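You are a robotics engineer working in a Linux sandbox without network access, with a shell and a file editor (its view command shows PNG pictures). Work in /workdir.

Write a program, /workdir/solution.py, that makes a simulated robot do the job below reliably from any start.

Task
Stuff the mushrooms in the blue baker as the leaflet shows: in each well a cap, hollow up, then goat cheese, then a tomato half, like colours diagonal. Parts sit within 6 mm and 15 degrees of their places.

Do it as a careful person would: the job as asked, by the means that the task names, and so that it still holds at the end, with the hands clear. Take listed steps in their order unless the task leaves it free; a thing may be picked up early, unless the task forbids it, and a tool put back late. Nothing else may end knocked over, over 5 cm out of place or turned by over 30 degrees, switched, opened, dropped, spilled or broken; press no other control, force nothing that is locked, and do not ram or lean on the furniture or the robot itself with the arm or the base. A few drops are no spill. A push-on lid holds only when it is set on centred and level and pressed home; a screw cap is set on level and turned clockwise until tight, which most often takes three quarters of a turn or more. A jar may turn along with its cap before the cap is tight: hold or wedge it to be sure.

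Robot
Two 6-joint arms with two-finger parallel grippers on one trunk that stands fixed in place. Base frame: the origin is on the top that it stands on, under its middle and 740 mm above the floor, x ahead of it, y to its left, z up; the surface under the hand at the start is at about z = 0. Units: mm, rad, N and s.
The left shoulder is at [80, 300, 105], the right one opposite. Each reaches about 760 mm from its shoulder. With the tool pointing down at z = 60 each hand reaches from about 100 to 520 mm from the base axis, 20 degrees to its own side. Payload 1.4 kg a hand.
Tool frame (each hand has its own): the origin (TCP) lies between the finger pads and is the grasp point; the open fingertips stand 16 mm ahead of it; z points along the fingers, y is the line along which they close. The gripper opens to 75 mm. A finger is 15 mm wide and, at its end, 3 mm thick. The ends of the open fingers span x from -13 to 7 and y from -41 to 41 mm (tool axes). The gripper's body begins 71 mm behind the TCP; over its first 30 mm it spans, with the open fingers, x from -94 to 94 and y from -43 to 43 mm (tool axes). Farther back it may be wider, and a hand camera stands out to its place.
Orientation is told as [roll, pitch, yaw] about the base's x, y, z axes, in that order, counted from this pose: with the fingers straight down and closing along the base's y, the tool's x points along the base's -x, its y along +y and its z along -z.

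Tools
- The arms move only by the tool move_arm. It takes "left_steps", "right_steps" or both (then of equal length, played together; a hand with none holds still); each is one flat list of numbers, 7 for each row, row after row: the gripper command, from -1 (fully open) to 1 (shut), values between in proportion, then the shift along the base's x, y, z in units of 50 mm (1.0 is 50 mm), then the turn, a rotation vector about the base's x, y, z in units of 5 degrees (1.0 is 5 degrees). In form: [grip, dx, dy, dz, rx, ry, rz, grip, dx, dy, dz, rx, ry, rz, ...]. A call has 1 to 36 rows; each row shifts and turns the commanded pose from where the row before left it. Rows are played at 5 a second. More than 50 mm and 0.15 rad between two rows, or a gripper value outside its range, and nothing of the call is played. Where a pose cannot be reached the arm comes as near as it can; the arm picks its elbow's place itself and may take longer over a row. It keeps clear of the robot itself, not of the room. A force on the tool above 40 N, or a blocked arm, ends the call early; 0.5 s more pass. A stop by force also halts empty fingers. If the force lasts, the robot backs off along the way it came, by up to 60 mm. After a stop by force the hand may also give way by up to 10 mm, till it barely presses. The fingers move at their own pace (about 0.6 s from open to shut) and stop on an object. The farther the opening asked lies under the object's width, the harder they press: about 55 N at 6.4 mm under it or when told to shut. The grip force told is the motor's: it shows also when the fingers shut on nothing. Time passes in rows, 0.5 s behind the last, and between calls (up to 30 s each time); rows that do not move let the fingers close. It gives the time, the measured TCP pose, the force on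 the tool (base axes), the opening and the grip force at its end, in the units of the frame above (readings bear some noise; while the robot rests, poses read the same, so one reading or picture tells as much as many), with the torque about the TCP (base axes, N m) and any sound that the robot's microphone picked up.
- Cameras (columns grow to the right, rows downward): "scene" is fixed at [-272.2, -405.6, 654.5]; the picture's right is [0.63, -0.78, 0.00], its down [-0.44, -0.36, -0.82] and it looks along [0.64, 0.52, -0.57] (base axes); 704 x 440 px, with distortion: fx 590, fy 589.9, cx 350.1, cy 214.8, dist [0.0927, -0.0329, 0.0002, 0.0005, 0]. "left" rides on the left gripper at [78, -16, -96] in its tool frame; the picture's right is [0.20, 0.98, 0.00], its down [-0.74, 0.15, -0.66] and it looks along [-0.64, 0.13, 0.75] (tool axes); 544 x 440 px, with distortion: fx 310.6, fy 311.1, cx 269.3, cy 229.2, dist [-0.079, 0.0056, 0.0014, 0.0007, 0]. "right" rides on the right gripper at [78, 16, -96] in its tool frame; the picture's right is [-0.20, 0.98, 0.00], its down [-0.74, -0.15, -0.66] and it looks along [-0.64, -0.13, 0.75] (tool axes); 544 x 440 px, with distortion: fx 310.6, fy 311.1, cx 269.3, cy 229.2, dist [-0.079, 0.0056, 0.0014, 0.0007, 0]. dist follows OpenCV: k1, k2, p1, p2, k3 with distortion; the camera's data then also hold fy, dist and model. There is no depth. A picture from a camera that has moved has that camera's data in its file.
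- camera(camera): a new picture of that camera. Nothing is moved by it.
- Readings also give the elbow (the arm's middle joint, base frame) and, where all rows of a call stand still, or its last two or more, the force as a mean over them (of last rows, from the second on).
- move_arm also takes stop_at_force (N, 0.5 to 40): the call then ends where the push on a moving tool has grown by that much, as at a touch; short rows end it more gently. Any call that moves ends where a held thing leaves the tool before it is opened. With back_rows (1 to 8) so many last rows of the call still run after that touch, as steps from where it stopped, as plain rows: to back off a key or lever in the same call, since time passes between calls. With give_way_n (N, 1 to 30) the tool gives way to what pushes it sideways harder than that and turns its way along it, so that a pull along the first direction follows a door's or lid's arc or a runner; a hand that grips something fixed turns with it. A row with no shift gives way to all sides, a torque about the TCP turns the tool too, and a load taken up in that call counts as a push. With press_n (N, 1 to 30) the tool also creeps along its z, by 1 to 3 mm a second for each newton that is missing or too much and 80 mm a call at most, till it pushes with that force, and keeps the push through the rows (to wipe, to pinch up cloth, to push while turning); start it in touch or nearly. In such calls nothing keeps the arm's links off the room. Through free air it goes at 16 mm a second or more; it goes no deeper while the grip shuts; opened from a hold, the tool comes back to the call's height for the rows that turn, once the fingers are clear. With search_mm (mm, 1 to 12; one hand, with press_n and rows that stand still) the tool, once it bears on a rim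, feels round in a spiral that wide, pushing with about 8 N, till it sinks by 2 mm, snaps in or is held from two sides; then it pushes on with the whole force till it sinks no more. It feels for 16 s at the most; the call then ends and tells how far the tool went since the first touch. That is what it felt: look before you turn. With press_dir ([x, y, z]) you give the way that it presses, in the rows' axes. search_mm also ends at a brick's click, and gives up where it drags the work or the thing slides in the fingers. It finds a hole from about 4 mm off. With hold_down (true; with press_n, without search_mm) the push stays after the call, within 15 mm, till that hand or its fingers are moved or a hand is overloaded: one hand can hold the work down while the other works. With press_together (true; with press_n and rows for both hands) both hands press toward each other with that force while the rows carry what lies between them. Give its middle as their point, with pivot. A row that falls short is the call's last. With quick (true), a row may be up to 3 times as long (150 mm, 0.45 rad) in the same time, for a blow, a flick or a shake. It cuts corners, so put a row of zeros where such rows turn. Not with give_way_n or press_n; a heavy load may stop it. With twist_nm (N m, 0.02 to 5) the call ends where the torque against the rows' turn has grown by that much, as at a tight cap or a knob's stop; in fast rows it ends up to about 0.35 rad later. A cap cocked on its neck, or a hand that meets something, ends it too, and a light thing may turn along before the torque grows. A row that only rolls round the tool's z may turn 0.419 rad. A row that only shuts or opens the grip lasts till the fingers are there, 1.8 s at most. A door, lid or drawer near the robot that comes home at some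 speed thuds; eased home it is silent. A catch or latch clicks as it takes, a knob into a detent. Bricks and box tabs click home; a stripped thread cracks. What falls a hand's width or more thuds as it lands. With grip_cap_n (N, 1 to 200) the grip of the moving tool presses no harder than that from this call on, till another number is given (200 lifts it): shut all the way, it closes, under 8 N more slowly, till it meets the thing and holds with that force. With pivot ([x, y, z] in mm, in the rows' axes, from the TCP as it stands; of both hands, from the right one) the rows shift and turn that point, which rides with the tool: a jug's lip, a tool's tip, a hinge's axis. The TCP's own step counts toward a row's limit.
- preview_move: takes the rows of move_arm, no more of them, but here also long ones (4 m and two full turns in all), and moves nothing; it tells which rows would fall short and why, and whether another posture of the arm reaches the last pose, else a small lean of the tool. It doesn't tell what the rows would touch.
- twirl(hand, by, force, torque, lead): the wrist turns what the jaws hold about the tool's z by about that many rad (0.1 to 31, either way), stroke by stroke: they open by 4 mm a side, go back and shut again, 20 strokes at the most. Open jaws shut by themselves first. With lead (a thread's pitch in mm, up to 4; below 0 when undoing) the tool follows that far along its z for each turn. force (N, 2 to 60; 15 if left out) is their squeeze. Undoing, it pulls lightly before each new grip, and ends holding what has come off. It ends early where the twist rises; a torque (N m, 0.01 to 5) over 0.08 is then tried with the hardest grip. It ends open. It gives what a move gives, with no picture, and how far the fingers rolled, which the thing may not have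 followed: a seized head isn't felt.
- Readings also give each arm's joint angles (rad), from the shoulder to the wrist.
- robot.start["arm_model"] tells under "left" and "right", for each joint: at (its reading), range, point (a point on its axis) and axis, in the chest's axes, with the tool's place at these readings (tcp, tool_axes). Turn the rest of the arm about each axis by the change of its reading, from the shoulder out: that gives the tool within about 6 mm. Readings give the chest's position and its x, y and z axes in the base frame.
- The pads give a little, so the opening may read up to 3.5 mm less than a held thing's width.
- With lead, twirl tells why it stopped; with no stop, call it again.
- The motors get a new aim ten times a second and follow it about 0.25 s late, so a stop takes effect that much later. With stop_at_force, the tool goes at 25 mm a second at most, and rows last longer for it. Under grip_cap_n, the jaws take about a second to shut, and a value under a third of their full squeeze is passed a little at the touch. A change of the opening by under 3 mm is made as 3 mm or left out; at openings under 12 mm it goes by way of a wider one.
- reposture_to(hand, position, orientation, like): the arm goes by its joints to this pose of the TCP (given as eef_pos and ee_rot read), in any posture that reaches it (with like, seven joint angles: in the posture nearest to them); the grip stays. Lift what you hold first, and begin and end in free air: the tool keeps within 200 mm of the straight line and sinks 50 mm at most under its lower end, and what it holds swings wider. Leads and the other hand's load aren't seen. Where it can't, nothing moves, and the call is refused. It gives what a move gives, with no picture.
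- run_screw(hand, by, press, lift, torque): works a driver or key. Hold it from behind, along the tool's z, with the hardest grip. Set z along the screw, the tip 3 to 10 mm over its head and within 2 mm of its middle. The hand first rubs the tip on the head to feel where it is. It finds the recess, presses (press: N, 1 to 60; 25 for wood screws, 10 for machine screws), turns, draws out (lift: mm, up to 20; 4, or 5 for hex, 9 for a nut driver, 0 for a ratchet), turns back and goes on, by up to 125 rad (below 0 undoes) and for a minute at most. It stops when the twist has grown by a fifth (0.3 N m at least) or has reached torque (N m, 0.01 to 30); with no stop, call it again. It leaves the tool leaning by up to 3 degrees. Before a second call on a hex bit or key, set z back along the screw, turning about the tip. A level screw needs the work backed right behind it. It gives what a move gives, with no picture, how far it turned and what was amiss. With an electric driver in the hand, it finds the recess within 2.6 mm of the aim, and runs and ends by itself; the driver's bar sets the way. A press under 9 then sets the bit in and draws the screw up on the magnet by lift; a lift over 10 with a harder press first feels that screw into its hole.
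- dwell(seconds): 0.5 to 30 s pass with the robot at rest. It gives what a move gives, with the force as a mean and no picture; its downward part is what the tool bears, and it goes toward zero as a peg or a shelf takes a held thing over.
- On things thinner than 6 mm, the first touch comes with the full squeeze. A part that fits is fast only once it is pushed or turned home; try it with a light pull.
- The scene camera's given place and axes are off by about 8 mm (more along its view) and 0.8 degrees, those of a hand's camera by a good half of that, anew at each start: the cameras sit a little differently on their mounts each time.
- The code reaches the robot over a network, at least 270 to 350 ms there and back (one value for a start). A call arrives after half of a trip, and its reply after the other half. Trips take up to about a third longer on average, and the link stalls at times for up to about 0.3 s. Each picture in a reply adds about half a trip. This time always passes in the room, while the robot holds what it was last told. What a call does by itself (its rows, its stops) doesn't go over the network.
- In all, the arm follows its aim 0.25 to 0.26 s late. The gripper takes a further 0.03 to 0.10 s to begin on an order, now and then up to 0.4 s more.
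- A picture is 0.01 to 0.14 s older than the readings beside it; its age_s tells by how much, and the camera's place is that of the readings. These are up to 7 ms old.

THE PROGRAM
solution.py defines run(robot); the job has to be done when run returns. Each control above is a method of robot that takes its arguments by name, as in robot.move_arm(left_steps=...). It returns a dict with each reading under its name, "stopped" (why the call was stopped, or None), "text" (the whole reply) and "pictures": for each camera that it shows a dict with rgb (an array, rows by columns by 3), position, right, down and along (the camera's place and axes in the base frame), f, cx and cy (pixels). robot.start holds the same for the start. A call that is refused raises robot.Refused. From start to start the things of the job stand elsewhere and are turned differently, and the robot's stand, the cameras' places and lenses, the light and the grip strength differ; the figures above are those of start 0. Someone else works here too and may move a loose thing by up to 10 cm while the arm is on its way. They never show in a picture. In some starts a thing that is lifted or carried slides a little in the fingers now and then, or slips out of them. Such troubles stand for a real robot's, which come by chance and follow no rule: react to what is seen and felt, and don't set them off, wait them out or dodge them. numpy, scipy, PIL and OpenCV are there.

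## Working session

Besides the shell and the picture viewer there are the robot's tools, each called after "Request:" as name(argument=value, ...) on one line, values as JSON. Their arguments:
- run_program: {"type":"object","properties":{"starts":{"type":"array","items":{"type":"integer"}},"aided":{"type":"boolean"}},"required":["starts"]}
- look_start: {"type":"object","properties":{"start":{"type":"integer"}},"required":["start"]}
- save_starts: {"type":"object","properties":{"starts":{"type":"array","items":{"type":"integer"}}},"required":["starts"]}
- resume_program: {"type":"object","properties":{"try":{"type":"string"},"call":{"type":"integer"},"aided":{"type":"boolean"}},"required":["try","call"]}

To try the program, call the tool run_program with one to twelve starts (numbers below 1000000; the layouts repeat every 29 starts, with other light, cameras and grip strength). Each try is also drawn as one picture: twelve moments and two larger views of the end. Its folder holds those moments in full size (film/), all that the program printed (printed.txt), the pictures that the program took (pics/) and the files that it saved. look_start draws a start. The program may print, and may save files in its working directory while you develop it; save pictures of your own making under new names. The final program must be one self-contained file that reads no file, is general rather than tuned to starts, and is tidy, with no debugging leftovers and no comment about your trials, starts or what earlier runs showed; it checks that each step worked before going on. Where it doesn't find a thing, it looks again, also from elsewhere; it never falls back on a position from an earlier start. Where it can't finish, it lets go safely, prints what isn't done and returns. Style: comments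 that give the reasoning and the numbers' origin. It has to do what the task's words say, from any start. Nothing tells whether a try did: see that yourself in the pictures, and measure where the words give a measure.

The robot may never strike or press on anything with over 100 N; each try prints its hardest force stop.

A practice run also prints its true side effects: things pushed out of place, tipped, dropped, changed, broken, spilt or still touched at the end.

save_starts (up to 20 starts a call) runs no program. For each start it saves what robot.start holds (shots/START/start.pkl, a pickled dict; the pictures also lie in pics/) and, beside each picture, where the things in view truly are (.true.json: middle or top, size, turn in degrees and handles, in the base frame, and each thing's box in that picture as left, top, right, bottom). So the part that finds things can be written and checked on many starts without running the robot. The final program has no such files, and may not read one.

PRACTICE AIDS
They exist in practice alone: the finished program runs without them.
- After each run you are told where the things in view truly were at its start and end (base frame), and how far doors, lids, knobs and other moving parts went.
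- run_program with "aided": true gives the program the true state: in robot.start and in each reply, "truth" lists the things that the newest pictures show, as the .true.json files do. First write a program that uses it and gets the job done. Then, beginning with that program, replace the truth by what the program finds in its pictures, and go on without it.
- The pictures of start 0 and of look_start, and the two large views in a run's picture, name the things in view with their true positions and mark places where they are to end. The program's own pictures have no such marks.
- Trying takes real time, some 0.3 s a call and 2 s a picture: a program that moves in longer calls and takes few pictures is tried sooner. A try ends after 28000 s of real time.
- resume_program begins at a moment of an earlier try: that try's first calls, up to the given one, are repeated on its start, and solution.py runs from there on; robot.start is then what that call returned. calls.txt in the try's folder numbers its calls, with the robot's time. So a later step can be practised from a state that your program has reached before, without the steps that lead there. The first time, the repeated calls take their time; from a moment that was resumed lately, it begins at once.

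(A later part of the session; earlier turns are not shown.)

View /workdir/work/m0.png

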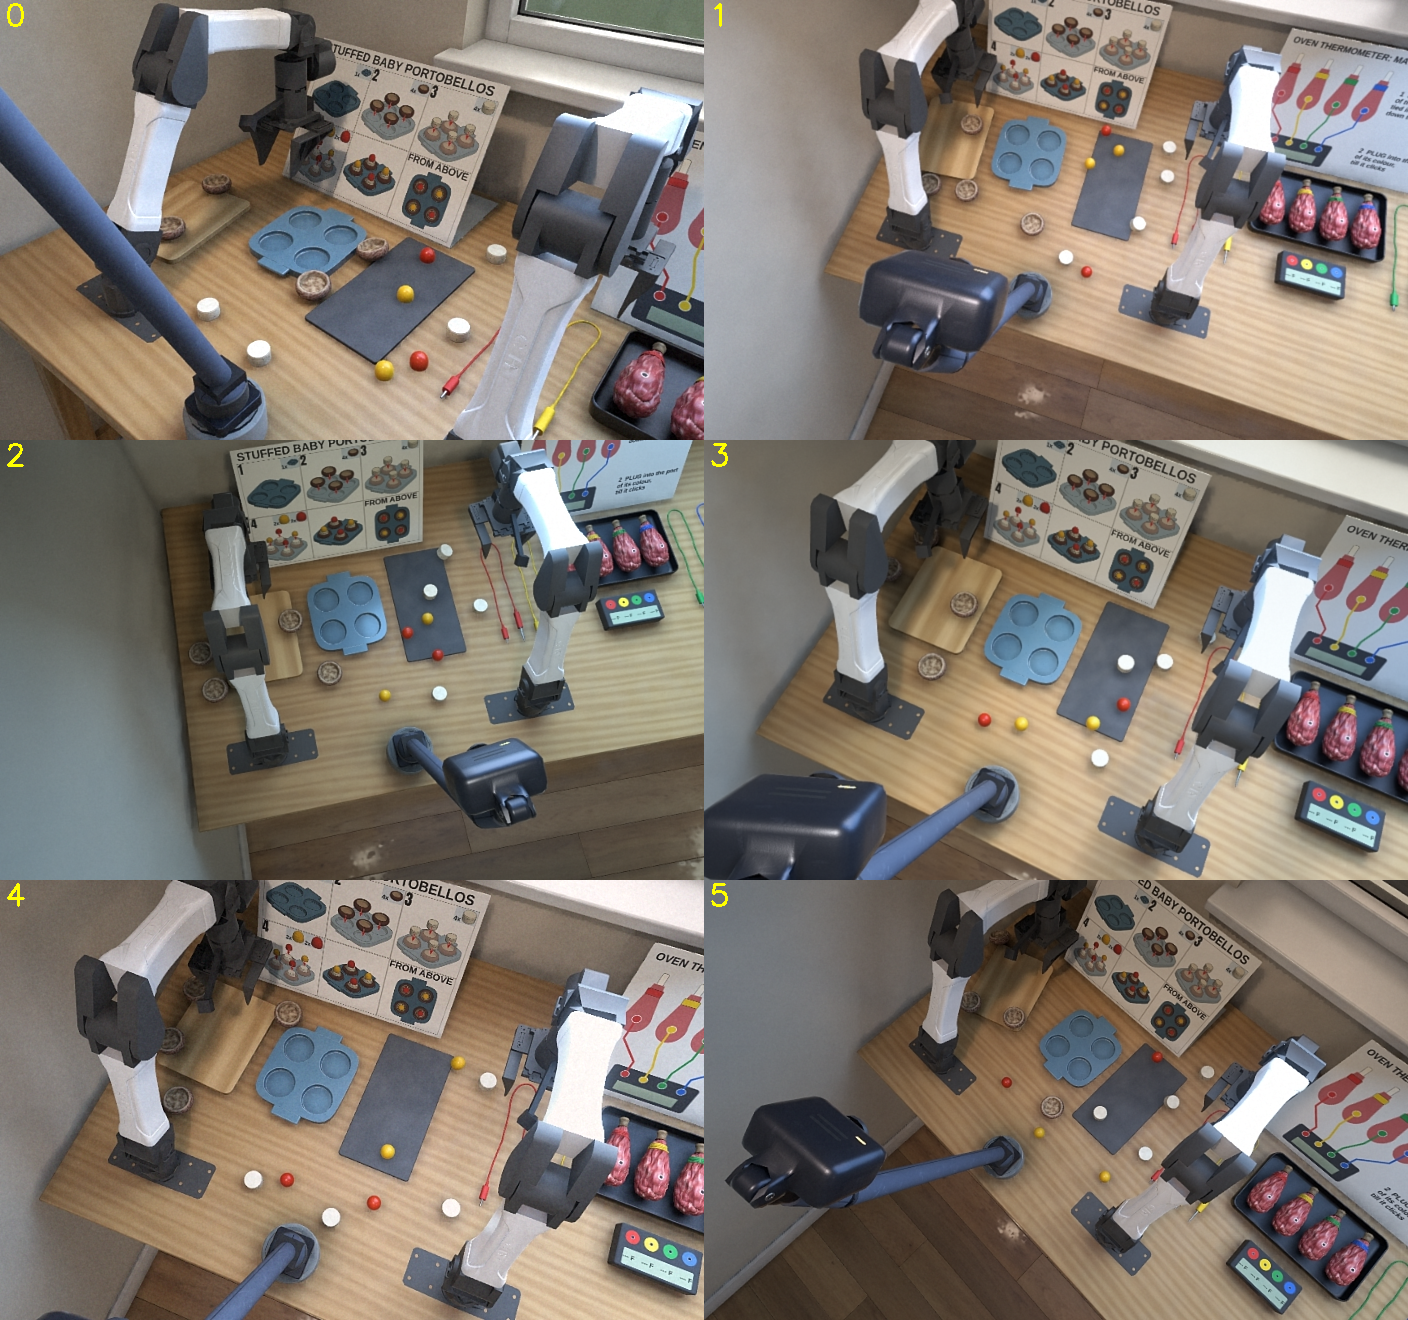

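View /workdir/work/m1.png

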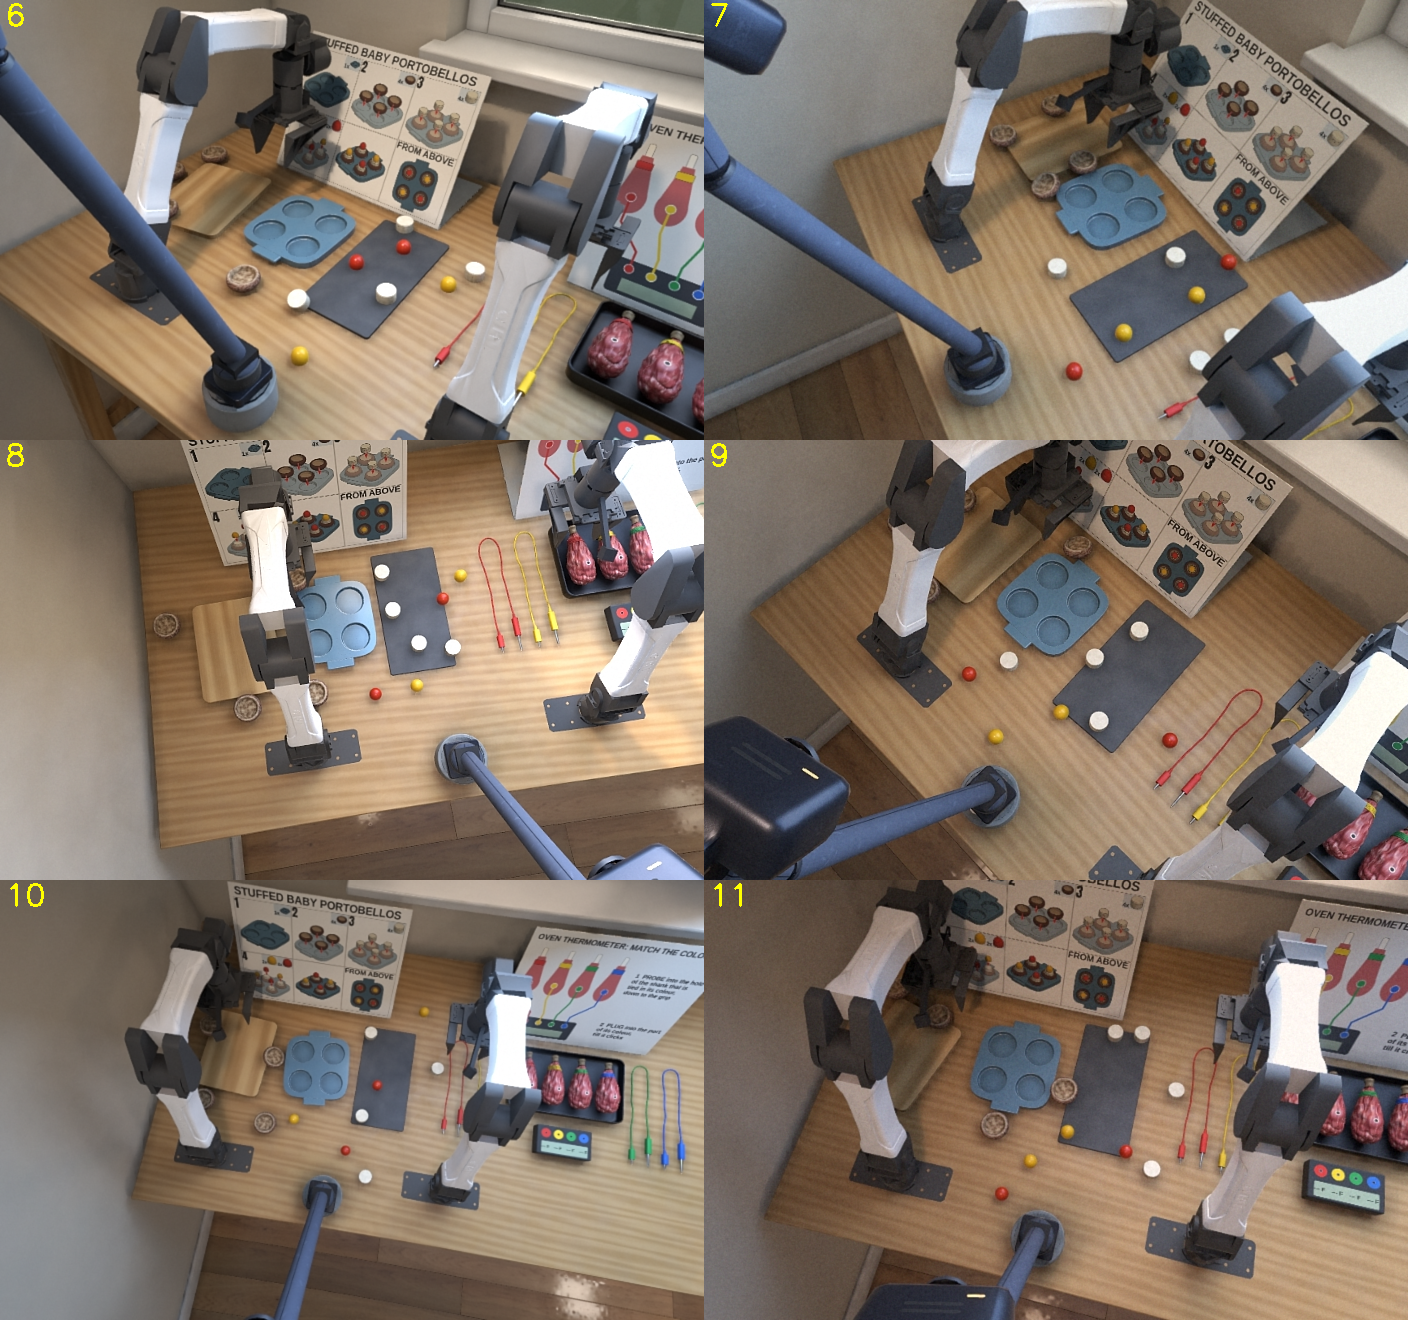

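View /workdir/work/m2.png

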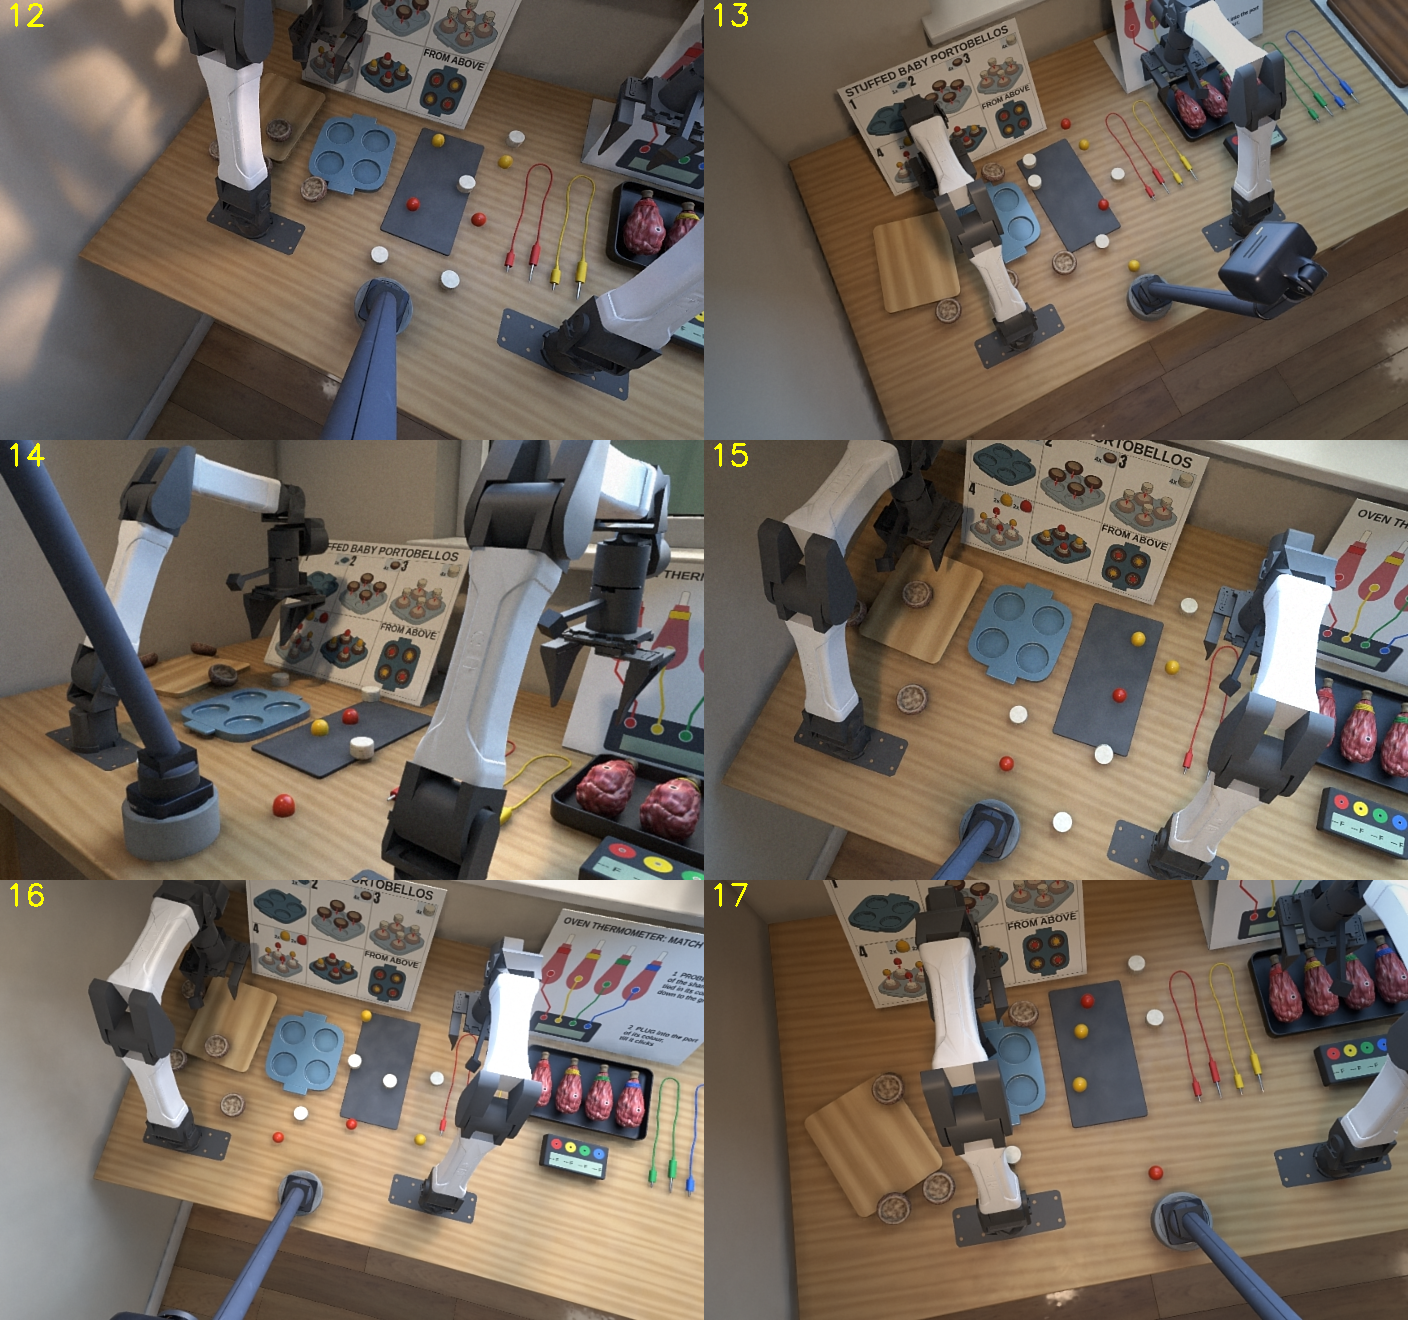

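View /workdir/work/m3.png

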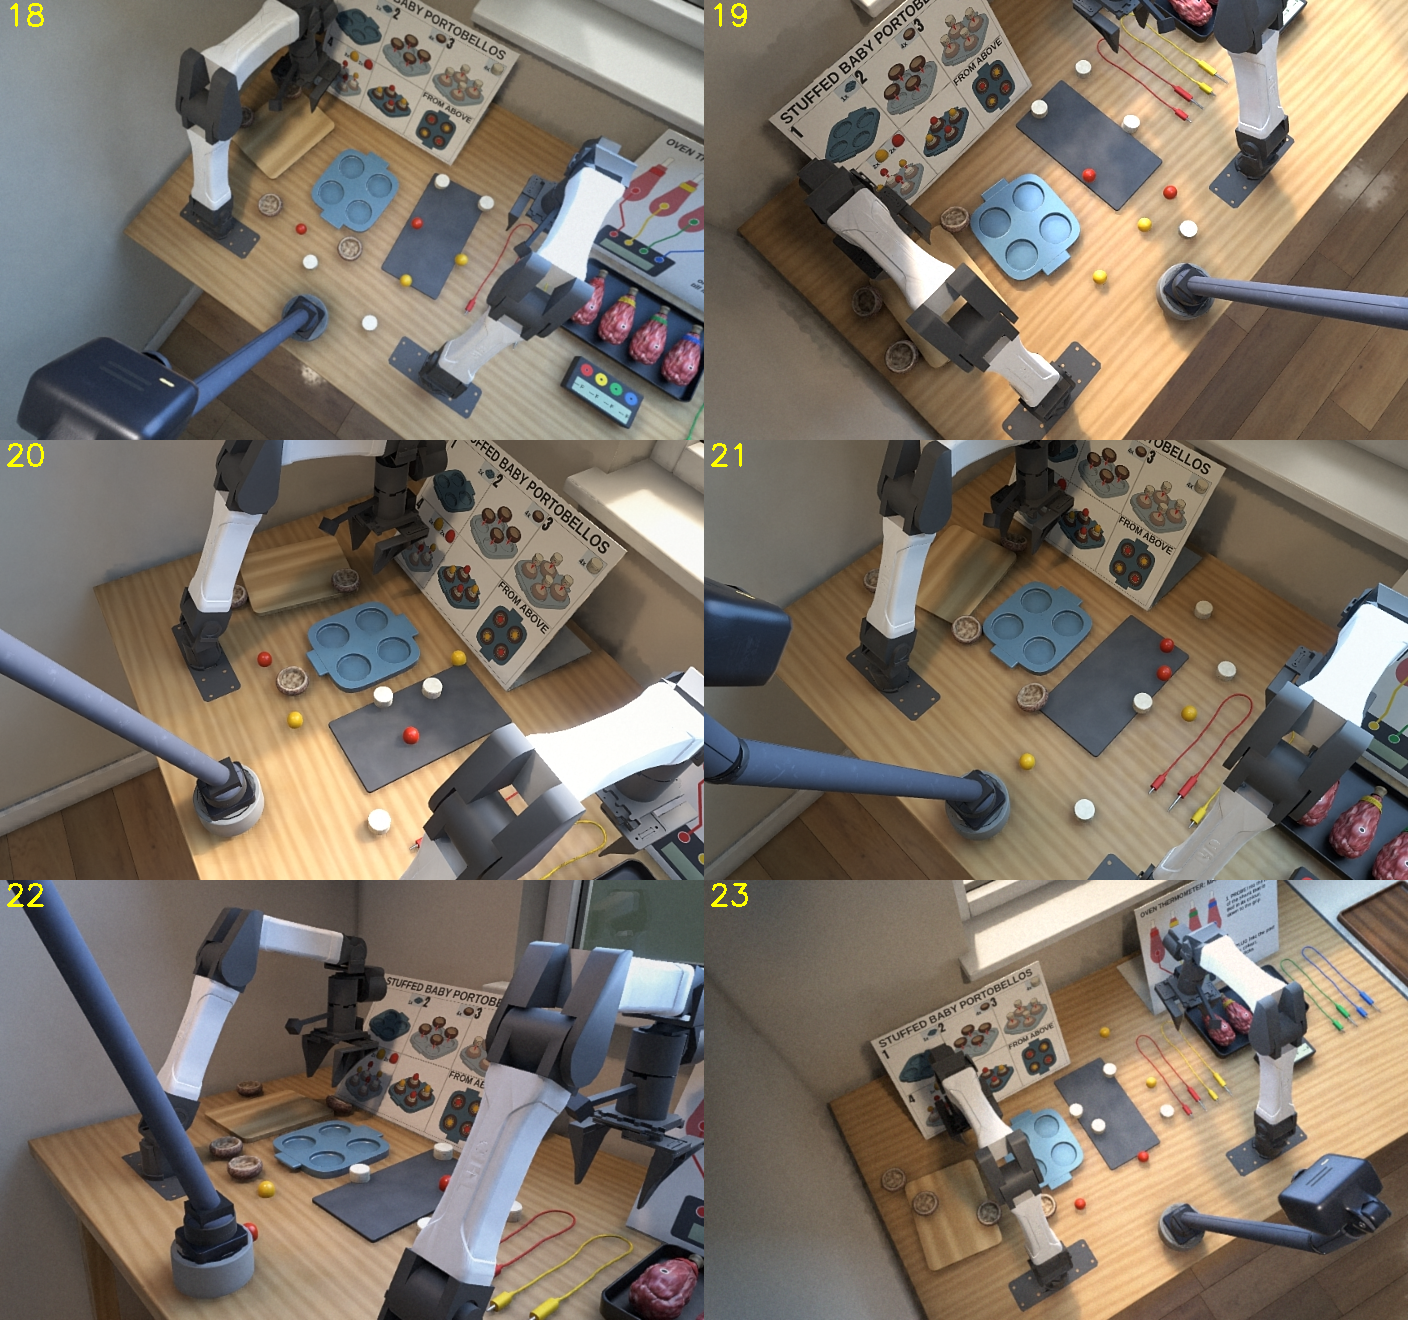

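View /workdir/work/m4.png

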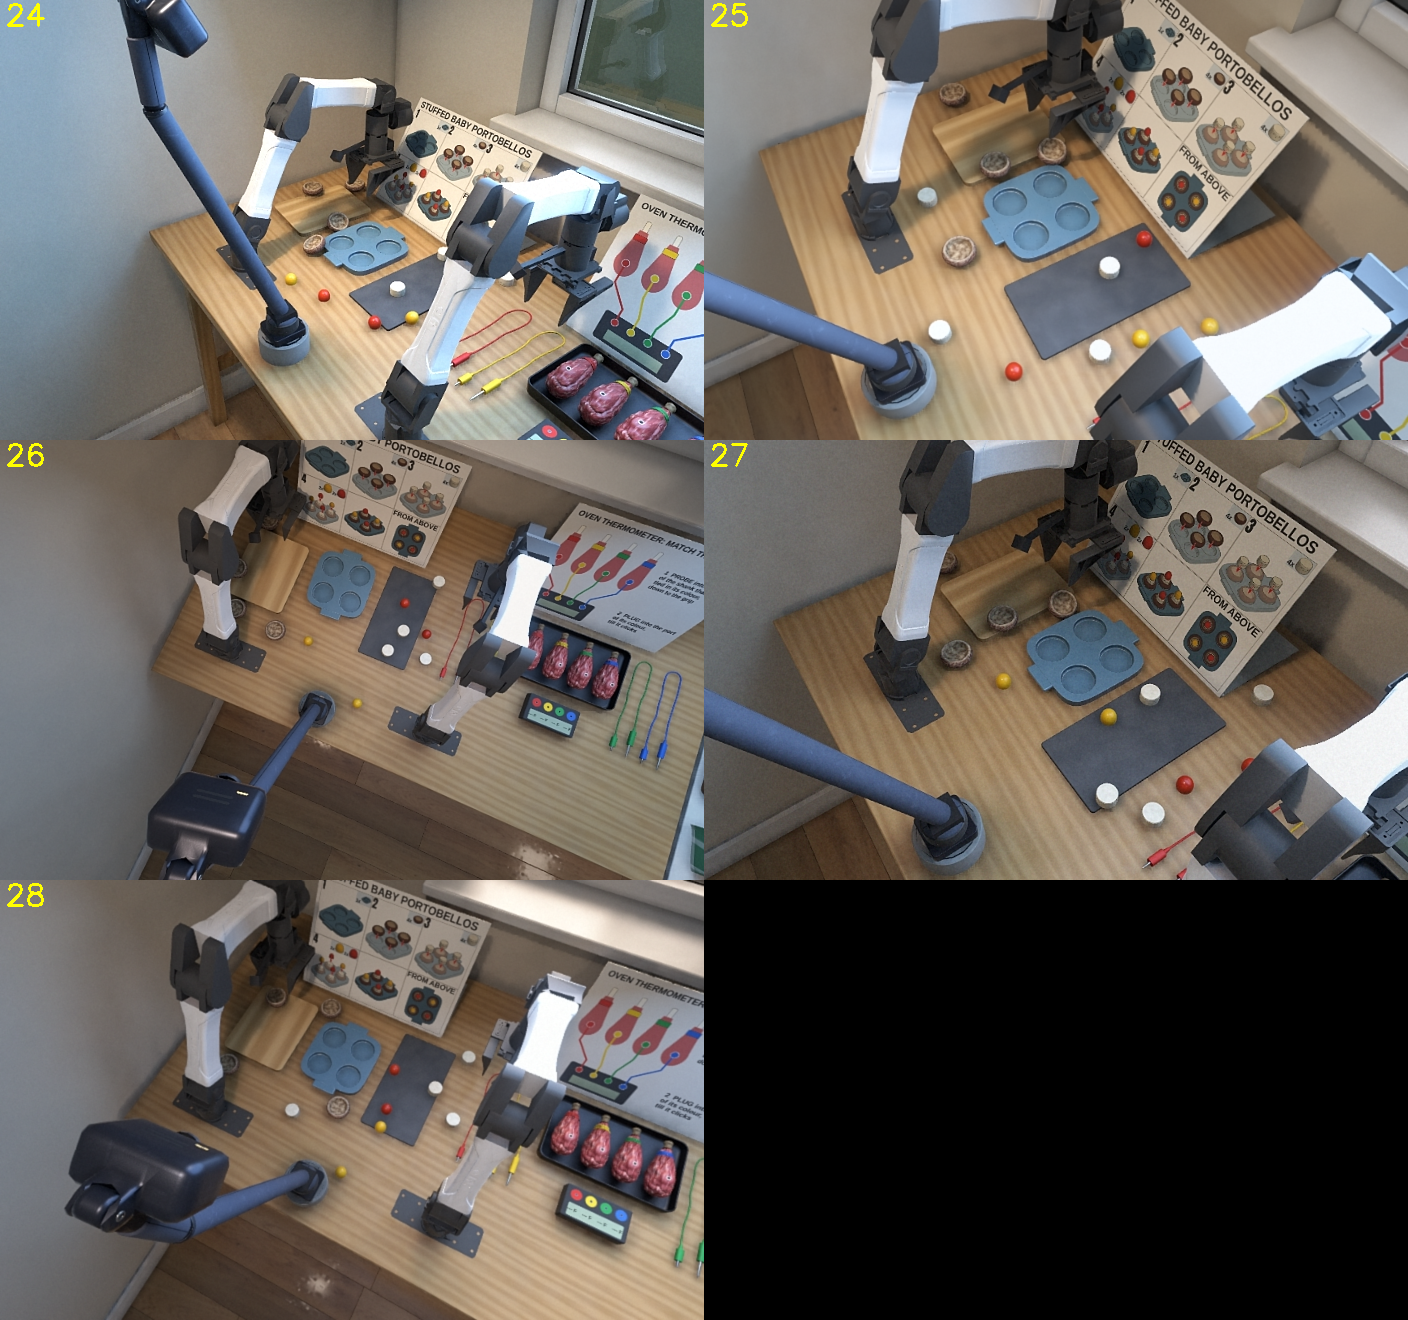

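```bash
cd /workdir; cat > work/tab.py <<'E'
import json, numpy as np, pickle
import collections
allt=collections.defaultdict(list)
for i in range(29):
    th={}
    for c in ['scene','left','right']:
        for t in json.load(open(f'shots/{i}/pics/000_{c}.true.json'))['things']:
            th[(t['name'],tuple(t['centre']))]=t
    print('---',i)
    for k in sorted(th):
        t=th[k]
        allt[t['name']].append(t)
        if any(w in t['name'] for w in ['baker','cap','cheese','tomato','board','slate','leaflet']):
            print('  ',t['name'][:12],[int(v) for v in t['centre']],'yaw',t.get('yaw') if ('baker' in t['name'] or 'board' in t['name']) else '','tilt',t.get('tilt') or '', t['size'] if 'board' in t['name'] or 'leaf' in t['name'] else '',end=';')
    print()
for n,l in allt.items():
    c=np.array([t['centre'] for t in l])
    print(n,len(l),c.min(0),c.max(0),set(tuple(t.get('size',())) for t in l), sorted(t.get('tilt',0) for t in l)[-8:])
E
python3 work/tab.py; python3 -c "
import pickle,cv2,numpy as np
a=pickle.load(open('/workdir/shots/0/start.pkl','rb'))['pictures']['scene']['rgb'][30:260,270:520,::-1]
b=pickle.load(open('/workdir/shots/25/start.pkl','rb'))['pictures']['scene']['rgb'][30:260,370:620,::-1]
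cv2.imwrite('/workdir/work/leaf.png',cv2.resize(np.hstack([a,b]),None,fx=3.5,fy=3.5,interpolation=cv2.INTER_CUBIC))"
```

```text
--- 0
   blue mushroo [356, 181, 8] yaw -87.0 tilt  ;   goat cheese  [107, 53, 10] yaw  tilt  ;   goat cheese  [121, 181, 10] yaw  tilt  ;   goat cheese  [327, -147, 10] yaw  tilt  ;   goat cheese  [532, -106, 10] yaw  tilt  ;   mushroom cap [207, 387, 24] yaw  tilt  ;   mushroom cap [261, 85, 14] yaw  tilt 7 ;   mushroom cap [364, 439, 24] yaw  tilt  ;   mushroom cap [398, 65, 16] yaw  tilt 16 ;   red tomato h [241, -133, 11] yaw  tilt  ;   red tomato h [448, -17, 18] yaw  tilt  ;   yellow tomat [196, -104, 11] yaw  tilt  ;   yellow tomat [340, -43, 18] yaw  tilt  ;
--- 1
   blue mushroo [354, 116, 8] yaw -86.0 tilt  ;   goat cheese  [111, -53, 10] yaw  tilt  ;   goat cheese  [241, -196, 14] yaw  tilt 17 ;   goat cheese  [385, -237, 10] yaw  tilt  ;   goat cheese  [468, -225, 10] yaw  tilt  ;   mushroom cap [167, 48, 12] yaw  tilt  ;   mushroom cap [193, 325, 12] yaw  tilt  ;   mushroom cap [204, 231, 12] yaw  tilt  ;   mushroom cap [380, 281, 24] yaw  tilt  ;   red tomato h [94, -109, 11] yaw  tilt  ;   red tomato h [472, -58, 18] yaw  tilt  ;   small maple  [338, 324, 6] yaw -86.0 tilt  [175.0, 220.0, 12.0];   yellow tomat [367, -42, 18] yaw  tilt  ;   yellow tomat [424, -104, 18] yaw  tilt  ;
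--- 2
   blue mushroo [354, 73, 8] yaw -89.0 tilt  ;   goat cheese  [116, -99, 10] yaw  tilt  ;   goat cheese  [310, -247, 10] yaw  tilt  ;   goat cheese  [367, -136, 17] yaw  tilt  ;   goat cheese  [466, -196, 15] yaw  tilt 22 ;   mushroom cap [211, 141, 12] yaw  tilt  ;   mushroom cap [221, 406, 12] yaw  tilt  ;   mushroom cap [314, 426, 12] yaw  tilt  ;   mushroom cap [351, 209, 24] yaw  tilt  ;   red tomato h [208, -118, 18] yaw  tilt  ;   red tomato h [276, -60, 18] yaw  tilt  ;   small maple  [330, 288, 6] yaw -90.0 tilt  [175.0, 220.0, 12.0];   yellow tomat [137, 25, 11] yaw  tilt  ;   yellow tomat [302, -115, 18] yaw  tilt  ;
--- 3
   blue mushroo [325, 69, 8] yaw -90.0 tilt  ;   goat cheese  [146, -157, 10] yaw  tilt  ;   goat cheese  [348, -131, 17] yaw  tilt  ;   goat cheese  [386, -203, 10] yaw  tilt  ;   goat cheese  [477, -264, 10] yaw  tilt  ;   mushroom cap [178, 230, 12] yaw  tilt  ;   mushroom cap [328, 232, 24] yaw  tilt  ;   mushroom cap [341, 428, 12] yaw  tilt  ;   mushroom cap [451, 395, 12] yaw  tilt  ;   red tomato h [124, 83, 11] yaw  tilt  ;   red tomato h [266, -159, 18] yaw  tilt  ;   small maple  [333, 281, 6] yaw -89.0 tilt  [175.0, 220.0, 12.0];   yellow tomat [146, 12, 11] yaw  tilt  ;   yellow tomat [205, -118, 18] yaw  tilt  ;
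--- 4
   blue mushroo [331, 112, 8] yaw -94.0 tilt  ;   goat cheese  [84, -41, 10] yaw  tilt  ;   goat cheese  [94, 121, 10] yaw  tilt  ;   goat cheese  [181, -240, 10] yaw  tilt  ;   goat cheese  [447, -231, 10] yaw  tilt  ;   mushroom cap [184, 326, 12] yaw  tilt  ;   mushroom cap [289, 395, 24] yaw  tilt  ;   mushroom cap [417, 398, 24] yaw  tilt  ;   mushroom cap [438, 201, 15] yaw  tilt 12 ;   red tomato h [119, 64, 11] yaw  tilt  ;   red tomato h [139, -105, 11] yaw  tilt  ;   small maple  [345, 319, 6] yaw -94.0 tilt  [175.0, 220.0, 12.0];   yellow tomat [238, -95, 18] yaw  tilt  ;   yellow tomat [465, -166, 14] yaw  tilt 20 ;
--- 5
   blue mushroo [341, 69, 8] yaw -94.0 tilt  ;   goat cheese  [247, -90, 17] yaw  tilt  ;   goat cheese  [251, -236, 10] yaw  tilt  ;   goat cheese  [395, -196, 14] yaw  tilt 17 ;   goat cheese  [517, -208, 10] yaw  tilt  ;   mushroom cap [174, 6, 12] yaw  tilt  ;   mushroom cap [222, 364, 24] yaw  tilt  ;   mushroom cap [273, 248, 24] yaw  tilt  ;   mushroom cap [416, 456, 18] yaw  tilt 29 ;   red tomato h [139, 138, 11] yaw  tilt  ;   red tomato h [462, -91, 18] yaw  tilt  ;   small maple  [332, 333, 6] yaw -71.0 tilt  [175.0, 220.0, 12.0];   yellow tomat [106, -16, 11] yaw  tilt  ;   yellow tomat [143, -205, 11] yaw  tilt  ;
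--- 6
   blue mushroo [342, 183, 8] yaw -90.0 tilt  ;   goat cheese  [185, 54, 16] yaw  tilt 25 ;   goat cheese  [283, -55, 17] yaw  tilt  ;   goat cheese  [427, -146, 10] yaw  tilt  ;   goat cheese  [464, 22, 17] yaw  tilt  ;   mushroom cap [171, 166, 12] yaw  tilt  ;   mushroom cap [214, 425, 24] yaw  tilt  ;   mushroom cap [326, 537, 12] yaw  tilt  ;   mushroom cap [432, 514, 12] yaw  tilt  ;   red tomato h [322, 34, 18] yaw  tilt  ;   red tomato h [407, -11, 18] yaw  tilt  ;   yellow tomat [104, -17, 11] yaw  tilt  ;   yellow tomat [375, -123, 11] yaw  tilt  ;
--- 7
   blue mushroo [362, 197, 8] yaw -90.0 tilt  ;   goat cheese  [200, 113, 10] yaw  tilt  ;   goat cheese  [312, -149, 10] yaw  tilt  ;   goat cheese  [384, -143, 10] yaw  tilt  ;   goat cheese  [393, 30, 17] yaw  tilt  ;   mushroom cap [253, 453, 24] yaw  tilt  ;   mushroom cap [271, 290, 17] yaw  tilt 25 ;   mushroom cap [362, 306, 24] yaw  tilt 1 ;   mushroom cap [394, 486, 24] yaw  tilt  ;   red tomato h [132, -67, 11] yaw  tilt  ;   red tomato h [472, -20, 18] yaw  tilt  ;   yellow tomat [234, -51, 18] yaw  tilt  ;   yellow tomat [381, -49, 18] yaw  tilt  ;
--- 8
   blue mushroo [334, 214, 8] yaw -90.0 tilt  ;   goat cheese  [233, -31, 17] yaw  tilt  ;   goat cheese  [254, 39, 17] yaw  tilt  ;   goat cheese  [337, 82, 17] yaw  tilt  ;   goat cheese  [427, 91, 17] yaw  tilt  ;   mushroom cap [173, 423, 13] yaw  tilt 5 ;   mushroom cap [182, 278, 12] yaw  tilt  ;   mushroom cap [380, 576, 12] yaw  tilt  ;   mushroom cap [437, 282, 17] yaw  tilt 25 ;   red tomato h [161, 149, 11] yaw  tilt  ;   red tomato h [347, -33, 18] yaw  tilt  ;   yellow tomat [165, 58, 11] yaw  tilt  ;   yellow tomat [395, -84, 11] yaw  tilt  ;
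--- 9
   blue mushroo [338, 182, 8] yaw -90.0 tilt  ;   goat cheese  [194, 156, 10] yaw  tilt  ;   goat cheese  [226, -42, 17] yaw  tilt  ;   goat cheese  [309, 44, 17] yaw  tilt  ;   goat cheese  [408, 22, 17] yaw  tilt  ;   mushroom cap [182, 375, 12] yaw  tilt  ;   mushroom cap [250, 519, 12] yaw  tilt  ;   mushroom cap [367, 469, 24] yaw  tilt  ;   mushroom cap [456, 228, 17] yaw  tilt 25 ;   red tomato h [126, 193, 11] yaw  tilt  ;   red tomato h [293, -155, 11] yaw  tilt  ;   yellow tomat [79, 72, 11] yaw  tilt  ;   yellow tomat [190, 19, 15] yaw  tilt 27 ;
--- 10
   blue mushroo [333, 74, 8] yaw -85.0 tilt  ;   goat cheese  [63, -101, 10] yaw  tilt  ;   goat cheese  [218, -68, 17] yaw  tilt  ;   goat cheese  [381, -253, 10] yaw  tilt  ;   goat cheese  [452, -58, 17] yaw  tilt  ;   mushroom cap [160, 183, 12] yaw  tilt  ;   mushroom cap [197, 356, 12] yaw  tilt  ;   mushroom cap [341, 196, 18] yaw  tilt 29 ;   mushroom cap [400, 378, 24] yaw  tilt  ;   red tomato h [121, -39, 11] yaw  tilt  ;   red tomato h [309, -97, 18] yaw  tilt  ;   small maple  [340, 299, 6] yaw -95.0 tilt  [175.0, 220.0, 12.0];   yellow tomat [183, 111, 11] yaw  tilt  ;   yellow tomat [543, -197, 11] yaw  tilt  ;
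--- 11
   blue mushroo [338, 134, 8] yaw -90.0 tilt  ;   goat cheese  [182, -186, 10] yaw  tilt  ;   goat cheese  [358, -208, 10] yaw  tilt  ;   goat cheese  [459, -59, 17] yaw  tilt  ;   goat cheese  [469, -116, 17] yaw  tilt  ;   mushroom cap [198, 142, 12] yaw  tilt  ;   mushroom cap [302, 19, 19] yaw  tilt 2 ;   mushroom cap [407, 327, 24] yaw  tilt  ;   mushroom cap [457, 443, 15] yaw  tilt 15 ;   red tomato h [68, 92, 11] yaw  tilt  ;   red tomato h [205, -131, 18] yaw  tilt  ;   small maple  [313, 384, 6] yaw -108.0 tilt  [175.0, 220.0, 12.0];   yellow tomat [144, 53, 11] yaw  tilt  ;   yellow tomat [219, -7, 18] yaw  tilt  ;
--- 12
   blue mushroo [294, 181, 8] yaw -83.0 tilt  ;   goat cheese  [92, 40, 10] yaw  tilt  ;   goat cheese  [98, -96, 10] yaw  tilt  ;   goat cheese  [306, -71, 17] yaw  tilt  ;   goat cheese  [463, -140, 10] yaw  tilt  ;   mushroom cap [171, 218, 16] yaw  tilt 15 ;   mushroom cap [177, 355, 12] yaw  tilt  ;   mushroom cap [183, 450, 12] yaw  tilt  ;   mushroom cap [273, 354, 24] yaw  tilt  ;   red tomato h [221, 15, 18] yaw  tilt  ;   red tomato h [243, -117, 11] yaw  tilt  ;   small maple  [320, 397, 6] yaw -93.0 tilt  [175.0, 220.0, 12.0];   yellow tomat [395, 15, 18] yaw  tilt  ;   yellow tomat [399, -135, 11] yaw  tilt  ;
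--- 13
   blue mushroo [330, 230, 8] yaw -90.0 tilt  ;   goat cheese  [170, 30, 14] yaw  tilt 16 ;   goat cheese  [308, -90, 10] yaw  tilt  ;   goat cheese  [381, 105, 17] yaw  tilt  ;   goat cheese  [440, 91, 17] yaw  tilt  ;   mushroom cap [163, 134, 12] yaw  tilt  ;   mushroom cap [181, 420, 12] yaw  tilt  ;   mushroom cap [184, 275, 12] yaw  tilt  ;   mushroom cap [451, 186, 17] yaw  tilt 24 ;   red tomato h [252, -20, 18] yaw  tilt  ;   red tomato h [500, -43, 11] yaw  tilt  ;   yellow tomat [85, -11, 11] yaw  tilt  ;   yellow tomat [424, -57, 11] yaw  tilt  ;
--- 14
   blue mushroo [278, 218, 8] yaw -88.0 tilt  ;   goat cheese  [283, -34, 17] yaw  tilt  ;   goat cheese  [430, 304, 10] yaw  tilt  ;   goat cheese  [468, 103, 17] yaw  tilt  ;   mushroom cap [303, 584, 18] yaw  tilt 29 ;   mushroom cap [354, 386, 18] yaw  tilt 29 ;   mushroom cap [443, 578, 18] yaw  tilt 29 ;   red tomato h [112, -57, 11] yaw  tilt  ;   red tomato h [364, 60, 18] yaw  tilt  ;   yellow tomat [298, 65, 18] yaw  tilt  ;   yellow tomat [373, -96, 11] yaw  tilt  ;
--- 15
   blue mushroo [363, 84, 8] yaw -92.0 tilt  ;   goat cheese  [55, -111, 10] yaw  tilt  ;   goat cheese  [190, -143, 15] yaw  tilt 19 ;   goat cheese  [205, 28, 10] yaw  tilt  ;   goat cheese  [526, -212, 10] yaw  tilt  ;   mushroom cap [166, 225, 12] yaw  tilt  ;   mushroom cap [286, 405, 16] yaw  tilt 17 ;   mushroom cap [362, 301, 24] yaw  tilt  ;   mushroom cap [495, 340, 15] yaw  tilt 11 ;   red tomato h [115, 17, 11] yaw  tilt  ;   red tomato h [305, -138, 18] yaw  tilt  ;   small maple  [357, 291, 6] yaw -93.0 tilt  [175.0, 220.0, 12.0];   yellow tomat [394, -217, 11] yaw  tilt  ;   yellow tomat [426, -138, 18] yaw  tilt  ;
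--- 16
   blue mushroo [330, 80, 8] yaw -90.0 tilt  ;   goat cheese  [179, 50, 10] yaw  tilt  ;   goat cheese  [306, -141, 17] yaw  tilt  ;   goat cheese  [335, -46, 17] yaw  tilt  ;   goat cheese  [341, -251, 10] yaw  tilt  ;   mushroom cap [160, 214, 12] yaw  tilt  ;   mushroom cap [235, 382, 12] yaw  tilt  ;   mushroom cap [289, 289, 24] yaw  tilt  ;   mushroom cap [419, 393, 12] yaw  tilt  ;   red tomato h [111, 89, 11] yaw  tilt  ;   red tomato h [181, -75, 14] yaw  tilt 17 ;   small maple  [361, 282, 6] yaw -96.0 tilt  [175.0, 220.0, 12.0];   yellow tomat [186, -244, 11] yaw  tilt  ;   yellow tomat [459, -46, 18] yaw  tilt  ;
--- 17
   blue mushroo [330, 280, 8] yaw -90.0 tilt  ;   goat cheese  [170, 275, 10] yaw  tilt  ;   goat cheese  [384, -40, 10] yaw  tilt  ;   goat cheese  [501, -29, 10] yaw  tilt  ;   mushroom cap [115, 497, 18] yaw  tilt 30 ;   mushroom cap [135, 415, 12] yaw  tilt  ;   mushroom cap [331, 480, 24] yaw  tilt  ;   mushroom cap [435, 209, 16] yaw  tilt 19 ;   red tomato h [92, 21, 11] yaw  tilt  ;   red tomato h [442, 81, 18] yaw  tilt  ;   yellow tomat [280, 128, 18] yaw  tilt  ;   yellow tomat [384, 105, 18] yaw  tilt  ;
--- 18
   blue mushroo [317, 81, 8] yaw -92.0 tilt  ;   goat cheese  [72, -124, 10] yaw  tilt  ;   goat cheese  [108, 66, 10] yaw  tilt  ;   goat cheese  [450, -85, 17] yaw  tilt  ;   goat cheese  [460, -199, 17] yaw  tilt  ;   mushroom cap [167, 227, 12] yaw  tilt  ;   mushroom cap [186, 7, 12] yaw  tilt  ;   mushroom cap [313, 420, 24] yaw  tilt  ;   mushroom cap [447, 367, 24] yaw  tilt  ;   red tomato h [162, 132, 11] yaw  tilt  ;   red tomato h [328, -90, 18] yaw  tilt  ;   small maple  [345, 324, 6] yaw -102.0 tilt  [175.0, 220.0, 12.0];   yellow tomat [197, -141, 18] yaw  tilt  ;   yellow tomat [311, -222, 15] yaw  tilt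 22 ;
--- 19
   blue mushroo [309, 104, 8] yaw -98.0 tilt  ;   goat cheese  [70, -102, 10] yaw  tilt  ;   goat cheese  [296, -200, 14] yaw  tilt 14 ;   goat cheese  [454, -232, 10] yaw  tilt  ;   goat cheese  [457, -98, 17] yaw  tilt  ;   mushroom cap [306, 433, 12] yaw  tilt  ;   mushroom cap [416, 188, 17] yaw  tilt 23 ;   mushroom cap [417, 309, 24] yaw  tilt  ;   mushroom cap [425, 406, 16] yaw  tilt 20 ;   red tomato h [143, -142, 11] yaw  tilt  ;   red tomato h [285, -58, 18] yaw  tilt  ;   small maple  [340, 310, 6] yaw -98.0 tilt  [175.0, 220.0, 12.0];   yellow tomat [135, 82, 11] yaw  tilt  ;   yellow tomat [138, -55, 11] yaw  tilt  ;
--- 20
   blue mushroo [330, 180, 8] yaw -90.0 tilt  ;   goat cheese  [186, -135, 10] yaw  tilt  ;   goat cheese  [301, 54, 17] yaw  tilt  ;   goat cheese  [338, -163, 10] yaw  tilt  ;   goat cheese  [386, 30, 17] yaw  tilt  ;   mushroom cap [158, 407, 12] yaw  tilt  ;   mushroom cap [177, 161, 12] yaw  tilt  ;   mushroom cap [372, 328, 24] yaw  tilt  ;   red tomato h [154, 237, 11] yaw  tilt  ;   red tomato h [305, -32, 18] yaw  tilt  ;   yellow tomat [149, 91, 11] yaw  tilt  ;   yellow tomat [467, 68, 15] yaw  tilt 23 ;
--- 21
   blue mushroo [325, 176, 8] yaw -89.0 tilt  ;   goat cheese  [112, -130, 10] yaw  tilt  ;   goat cheese  [327, -82, 17] yaw  tilt  ;   goat cheese  [489, -154, 10] yaw  tilt  ;   goat cheese  [578, -42, 10] yaw  tilt  ;   mushroom cap [181, 489, 12] yaw  tilt  ;   mushroom cap [200, 70, 16] yaw  tilt 20 ;   mushroom cap [220, 268, 15] yaw  tilt 15 ;   mushroom cap [442, 357, 18] yaw  tilt 28 ;   red tomato h [406, -73, 18] yaw  tilt  ;   red tomato h [459, -40, 18] yaw  tilt  ;   yellow tomat [109, -2, 11] yaw  tilt  ;   yellow tomat [373, -154, 11] yaw  tilt  ;
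--- 22
   blue mushroo [330, 180, 8] yaw -90.0 tilt  ;   goat cheese  [271, -119, 10] yaw  tilt  ;   goat cheese  [293, 56, 17] yaw  tilt  ;   goat cheese  [401, -161, 10] yaw  tilt  ;   goat cheese  [461, 24, 17] yaw  tilt  ;   mushroom cap [161, 199, 12] yaw  tilt  ;   mushroom cap [174, 287, 12] yaw  tilt  ;   mushroom cap [365, 528, 12] yaw  tilt  ;   mushroom cap [453, 313, 18] yaw  tilt 30 ;   red tomato h [72, 38, 11] yaw  tilt  ;   red tomato h [383, -55, 18] yaw  tilt  ;   yellow tomat [155, 124, 11] yaw  tilt  ;   yellow tomat [332, -137, 11] yaw  tilt  ;
--- 23
   blue mushroo [330, 180, 8] yaw -90.0 tilt  ;   goat cheese  [254, -142, 10] yaw  tilt  ;   goat cheese  [305, 28, 17] yaw  tilt  ;   goat cheese  [369, 54, 17] yaw  tilt  ;   goat cheese  [423, -80, 17] yaw  tilt  ;   mushroom cap [200, 244, 12] yaw  tilt  ;   mushroom cap [247, 361, 24] yaw  tilt  ;   mushroom cap [343, 477, 24] yaw  tilt  ;   mushroom cap [438, 518, 12] yaw  tilt  ;   red tomato h [164, 167, 11] yaw  tilt  ;   red tomato h [183, -25, 14] yaw  tilt 19 ;   yellow tomat [343, -157, 11] yaw  tilt  ;   yellow tomat [531, -135, 11] yaw  tilt  ;
--- 24
   blue mushroo [330, 180, 8] yaw -90.0 tilt  ;   goat cheese  [285, -5, 17] yaw  tilt  ;   goat cheese  [460, 33, 17] yaw  tilt  ;   goat cheese  [516, -112, 10] yaw  tilt  ;   mushroom cap [225, 247, 17] yaw  tilt 23 ;   mushroom cap [326, 297, 19] yaw  tilt 31 ;   mushroom cap [361, 477, 24] yaw  tilt  ;   mushroom cap [483, 440, 12] yaw  tilt  ;   red tomato h [146, 83, 11] yaw  tilt  ;   red tomato h [183, -55, 14] yaw  tilt 18 ;   small maple  [341, 396, 6] yaw -94.0 tilt  [175.0, 220.0, 12.0];   yellow tomat [115, 176, 11] yaw  tilt  ;   yellow tomat [256, -92, 15] yaw  tilt 26 ;
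--- 25
   blue mushroo [330, 180, 8] yaw -90.0 tilt  ;   goat cheese  [80, 47, 10] yaw  tilt  ;   goat cheese  [161, 306, 10] yaw  tilt  ;   goat cheese  [282, -103, 10] yaw  tilt  ;   goat cheese  [372, 13, 17] yaw  tilt  ;   mushroom cap [165, 167, 12] yaw  tilt  ;   mushroom cap [299, 303, 24] yaw  tilt  ;   mushroom cap [309, 530, 12] yaw  tilt  ;   mushroom cap [410, 284, 22] yaw  tilt 12 ;   red tomato h [153, -65, 11] yaw  tilt  ;   red tomato h [457, 35, 18] yaw  tilt  ;   small maple  [344, 386, 6] yaw -90.0 tilt  [175.0, 220.0, 12.0];   yellow tomat [350, -113, 11] yaw  tilt  ;   yellow tomat [457, -148, 11] yaw  tilt  ;
--- 26
   blue mushroo [361, 80, 8] yaw -87.0 tilt  ;   goat cheese  [229, -120, 17] yaw  tilt  ;   goat cheese  [248, -228, 10] yaw  tilt  ;   goat cheese  [299, -140, 17] yaw  tilt  ;   goat cheese  [473, -181, 17] yaw  tilt  ;   mushroom cap [159, 201, 12] yaw  tilt  ;   mushroom cap [173, 331, 12] yaw  tilt  ;   mushroom cap [283, 373, 24] yaw  tilt  ;   mushroom cap [458, 353, 12] yaw  tilt  ;   red tomato h [319, -206, 11] yaw  tilt  ;   red tomato h [379, -114, 18] yaw  tilt  ;   small maple  [318, 295, 6] yaw -91.0 tilt  [175.0, 220.0, 12.0];   yellow tomat [57, -97, 11] yaw  tilt  ;   yellow tomat [168, 103, 11] yaw  tilt  ;
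--- 27
   blue mushroo [362, 167, 8] yaw -91.0 tilt  ;   goat cheese  [227, -79, 17] yaw  tilt  ;   goat cheese  [268, -139, 10] yaw  tilt  ;   goat cheese  [400, 27, 17] yaw  tilt  ;   goat cheese  [560, -78, 10] yaw  tilt  ;   mushroom cap [168, 296, 12] yaw  tilt  ;   mushroom cap [260, 525, 12] yaw  tilt  ;   mushroom cap [277, 313, 24] yaw  tilt  ;   mushroom cap [394, 286, 18] yaw  tilt 28 ;   red tomato h [342, -128, 11] yaw  tilt  ;   red tomato h [448, -162, 11] yaw  tilt  ;   yellow tomat [210, 201, 11] yaw  tilt  ;   yellow tomat [316, 33, 18] yaw  tilt  ;
--- 28
   blue mushroo [330, 80, 8] yaw -90.0 tilt  ;   goat cheese  [143, 119, 10] yaw  tilt  ;   goat cheese  [298, -243, 10] yaw  tilt  ;   goat cheese  [353, -173, 17] yaw  tilt  ;   goat cheese  [474, -216, 10] yaw  tilt  ;   mushroom cap [177, 329, 12] yaw  tilt  ;   mushroom cap [200, 21, 12] yaw  tilt  ;   mushroom cap [404, 315, 24] yaw  tilt  ;   mushroom cap [447, 171, 12] yaw  tilt  ;   red tomato h [251, -87, 18] yaw  tilt  ;   red tomato h [358, -60, 18] yaw  tilt  ;   small maple  [330, 288, 6] yaw -90.0 tilt  [175.0, 220.0, 12.0];   yellow tomat [61, -57, 11] yaw  tilt  ;   yellow tomat [202, -94, 18] yaw  tilt  ;
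blue mushroom baker 29 [278.  69.   8.] [363. 280.   8.] {(176.0, 212.0, 15.0)} [0, 0, 0, 0, 0, 0, 0, 0]
goat cheese round 113 [  55. -264.   10.] [578. 306.  17.] {(34.0, 34.0, 20.0)} [0, 14, 16, 17, 17, 19, 22, 25]
mushroom cap 114 [115.   6.  12.] [495. 584.  24.] {(59.0, 59.0, 24.0)} [29, 29, 29, 29, 29, 30, 30, 31]
red probe lead 24 [ 377. -309.    2.] [ 377. -159.    2.] {()} [0, 0, 0, 0, 0, 0, 0, 0]
red tomato half 58 [  68. -206.   11.] [500. 237.  18.] {(27.0, 26.0, 21.0)} [0, 0, 0, 0, 0, 17, 18, 19]
red-tied lamb shank 16 [ 343. -387.   32.] [ 393. -287.   32.] {(135.0, 55.0, 55.0)} [0, 0, 0, 0, 0, 0, 0, 0]
yellow probe lead 28 [ 327. -389.    2.] [ 377. -239.    2.] {()} [0, 0, 0, 0, 0, 0, 0, 0]
yellow tomato half 58 [  57. -244.   11.] [543. 201.  18.] {(27.0, 26.0, 21.0)} [0, 0, 0, 20, 22, 23, 26, 27]
small maple board 16 [313. 281.   6.] [361. 397.   6.] {(175.0, 220.0, 12.0)} [0, 0, 0, 0, 0, 0, 0, 0]
yellow-tied lamb shank 5 [ 393. -455.   32.] [ 393. -355.   32.] {(135.0, 55.0, 55.0)} [0, 0, 0, 0, 0]
yellow probe 1 [ 247. -260.    6.] [ 247. -260.    6.] {(12.0, 12.0, 86.0)} [90]
green-tied lamb shank 1 [ 393. -423.   32.] [ 393. -423.   32.] {(135.0, 55.0, 55.0)} [0]
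roasting tin 1 [ 390. -390.   14.] [ 390. -390.   14.] {(290.0, 175.0, 28.0)} [0]
```

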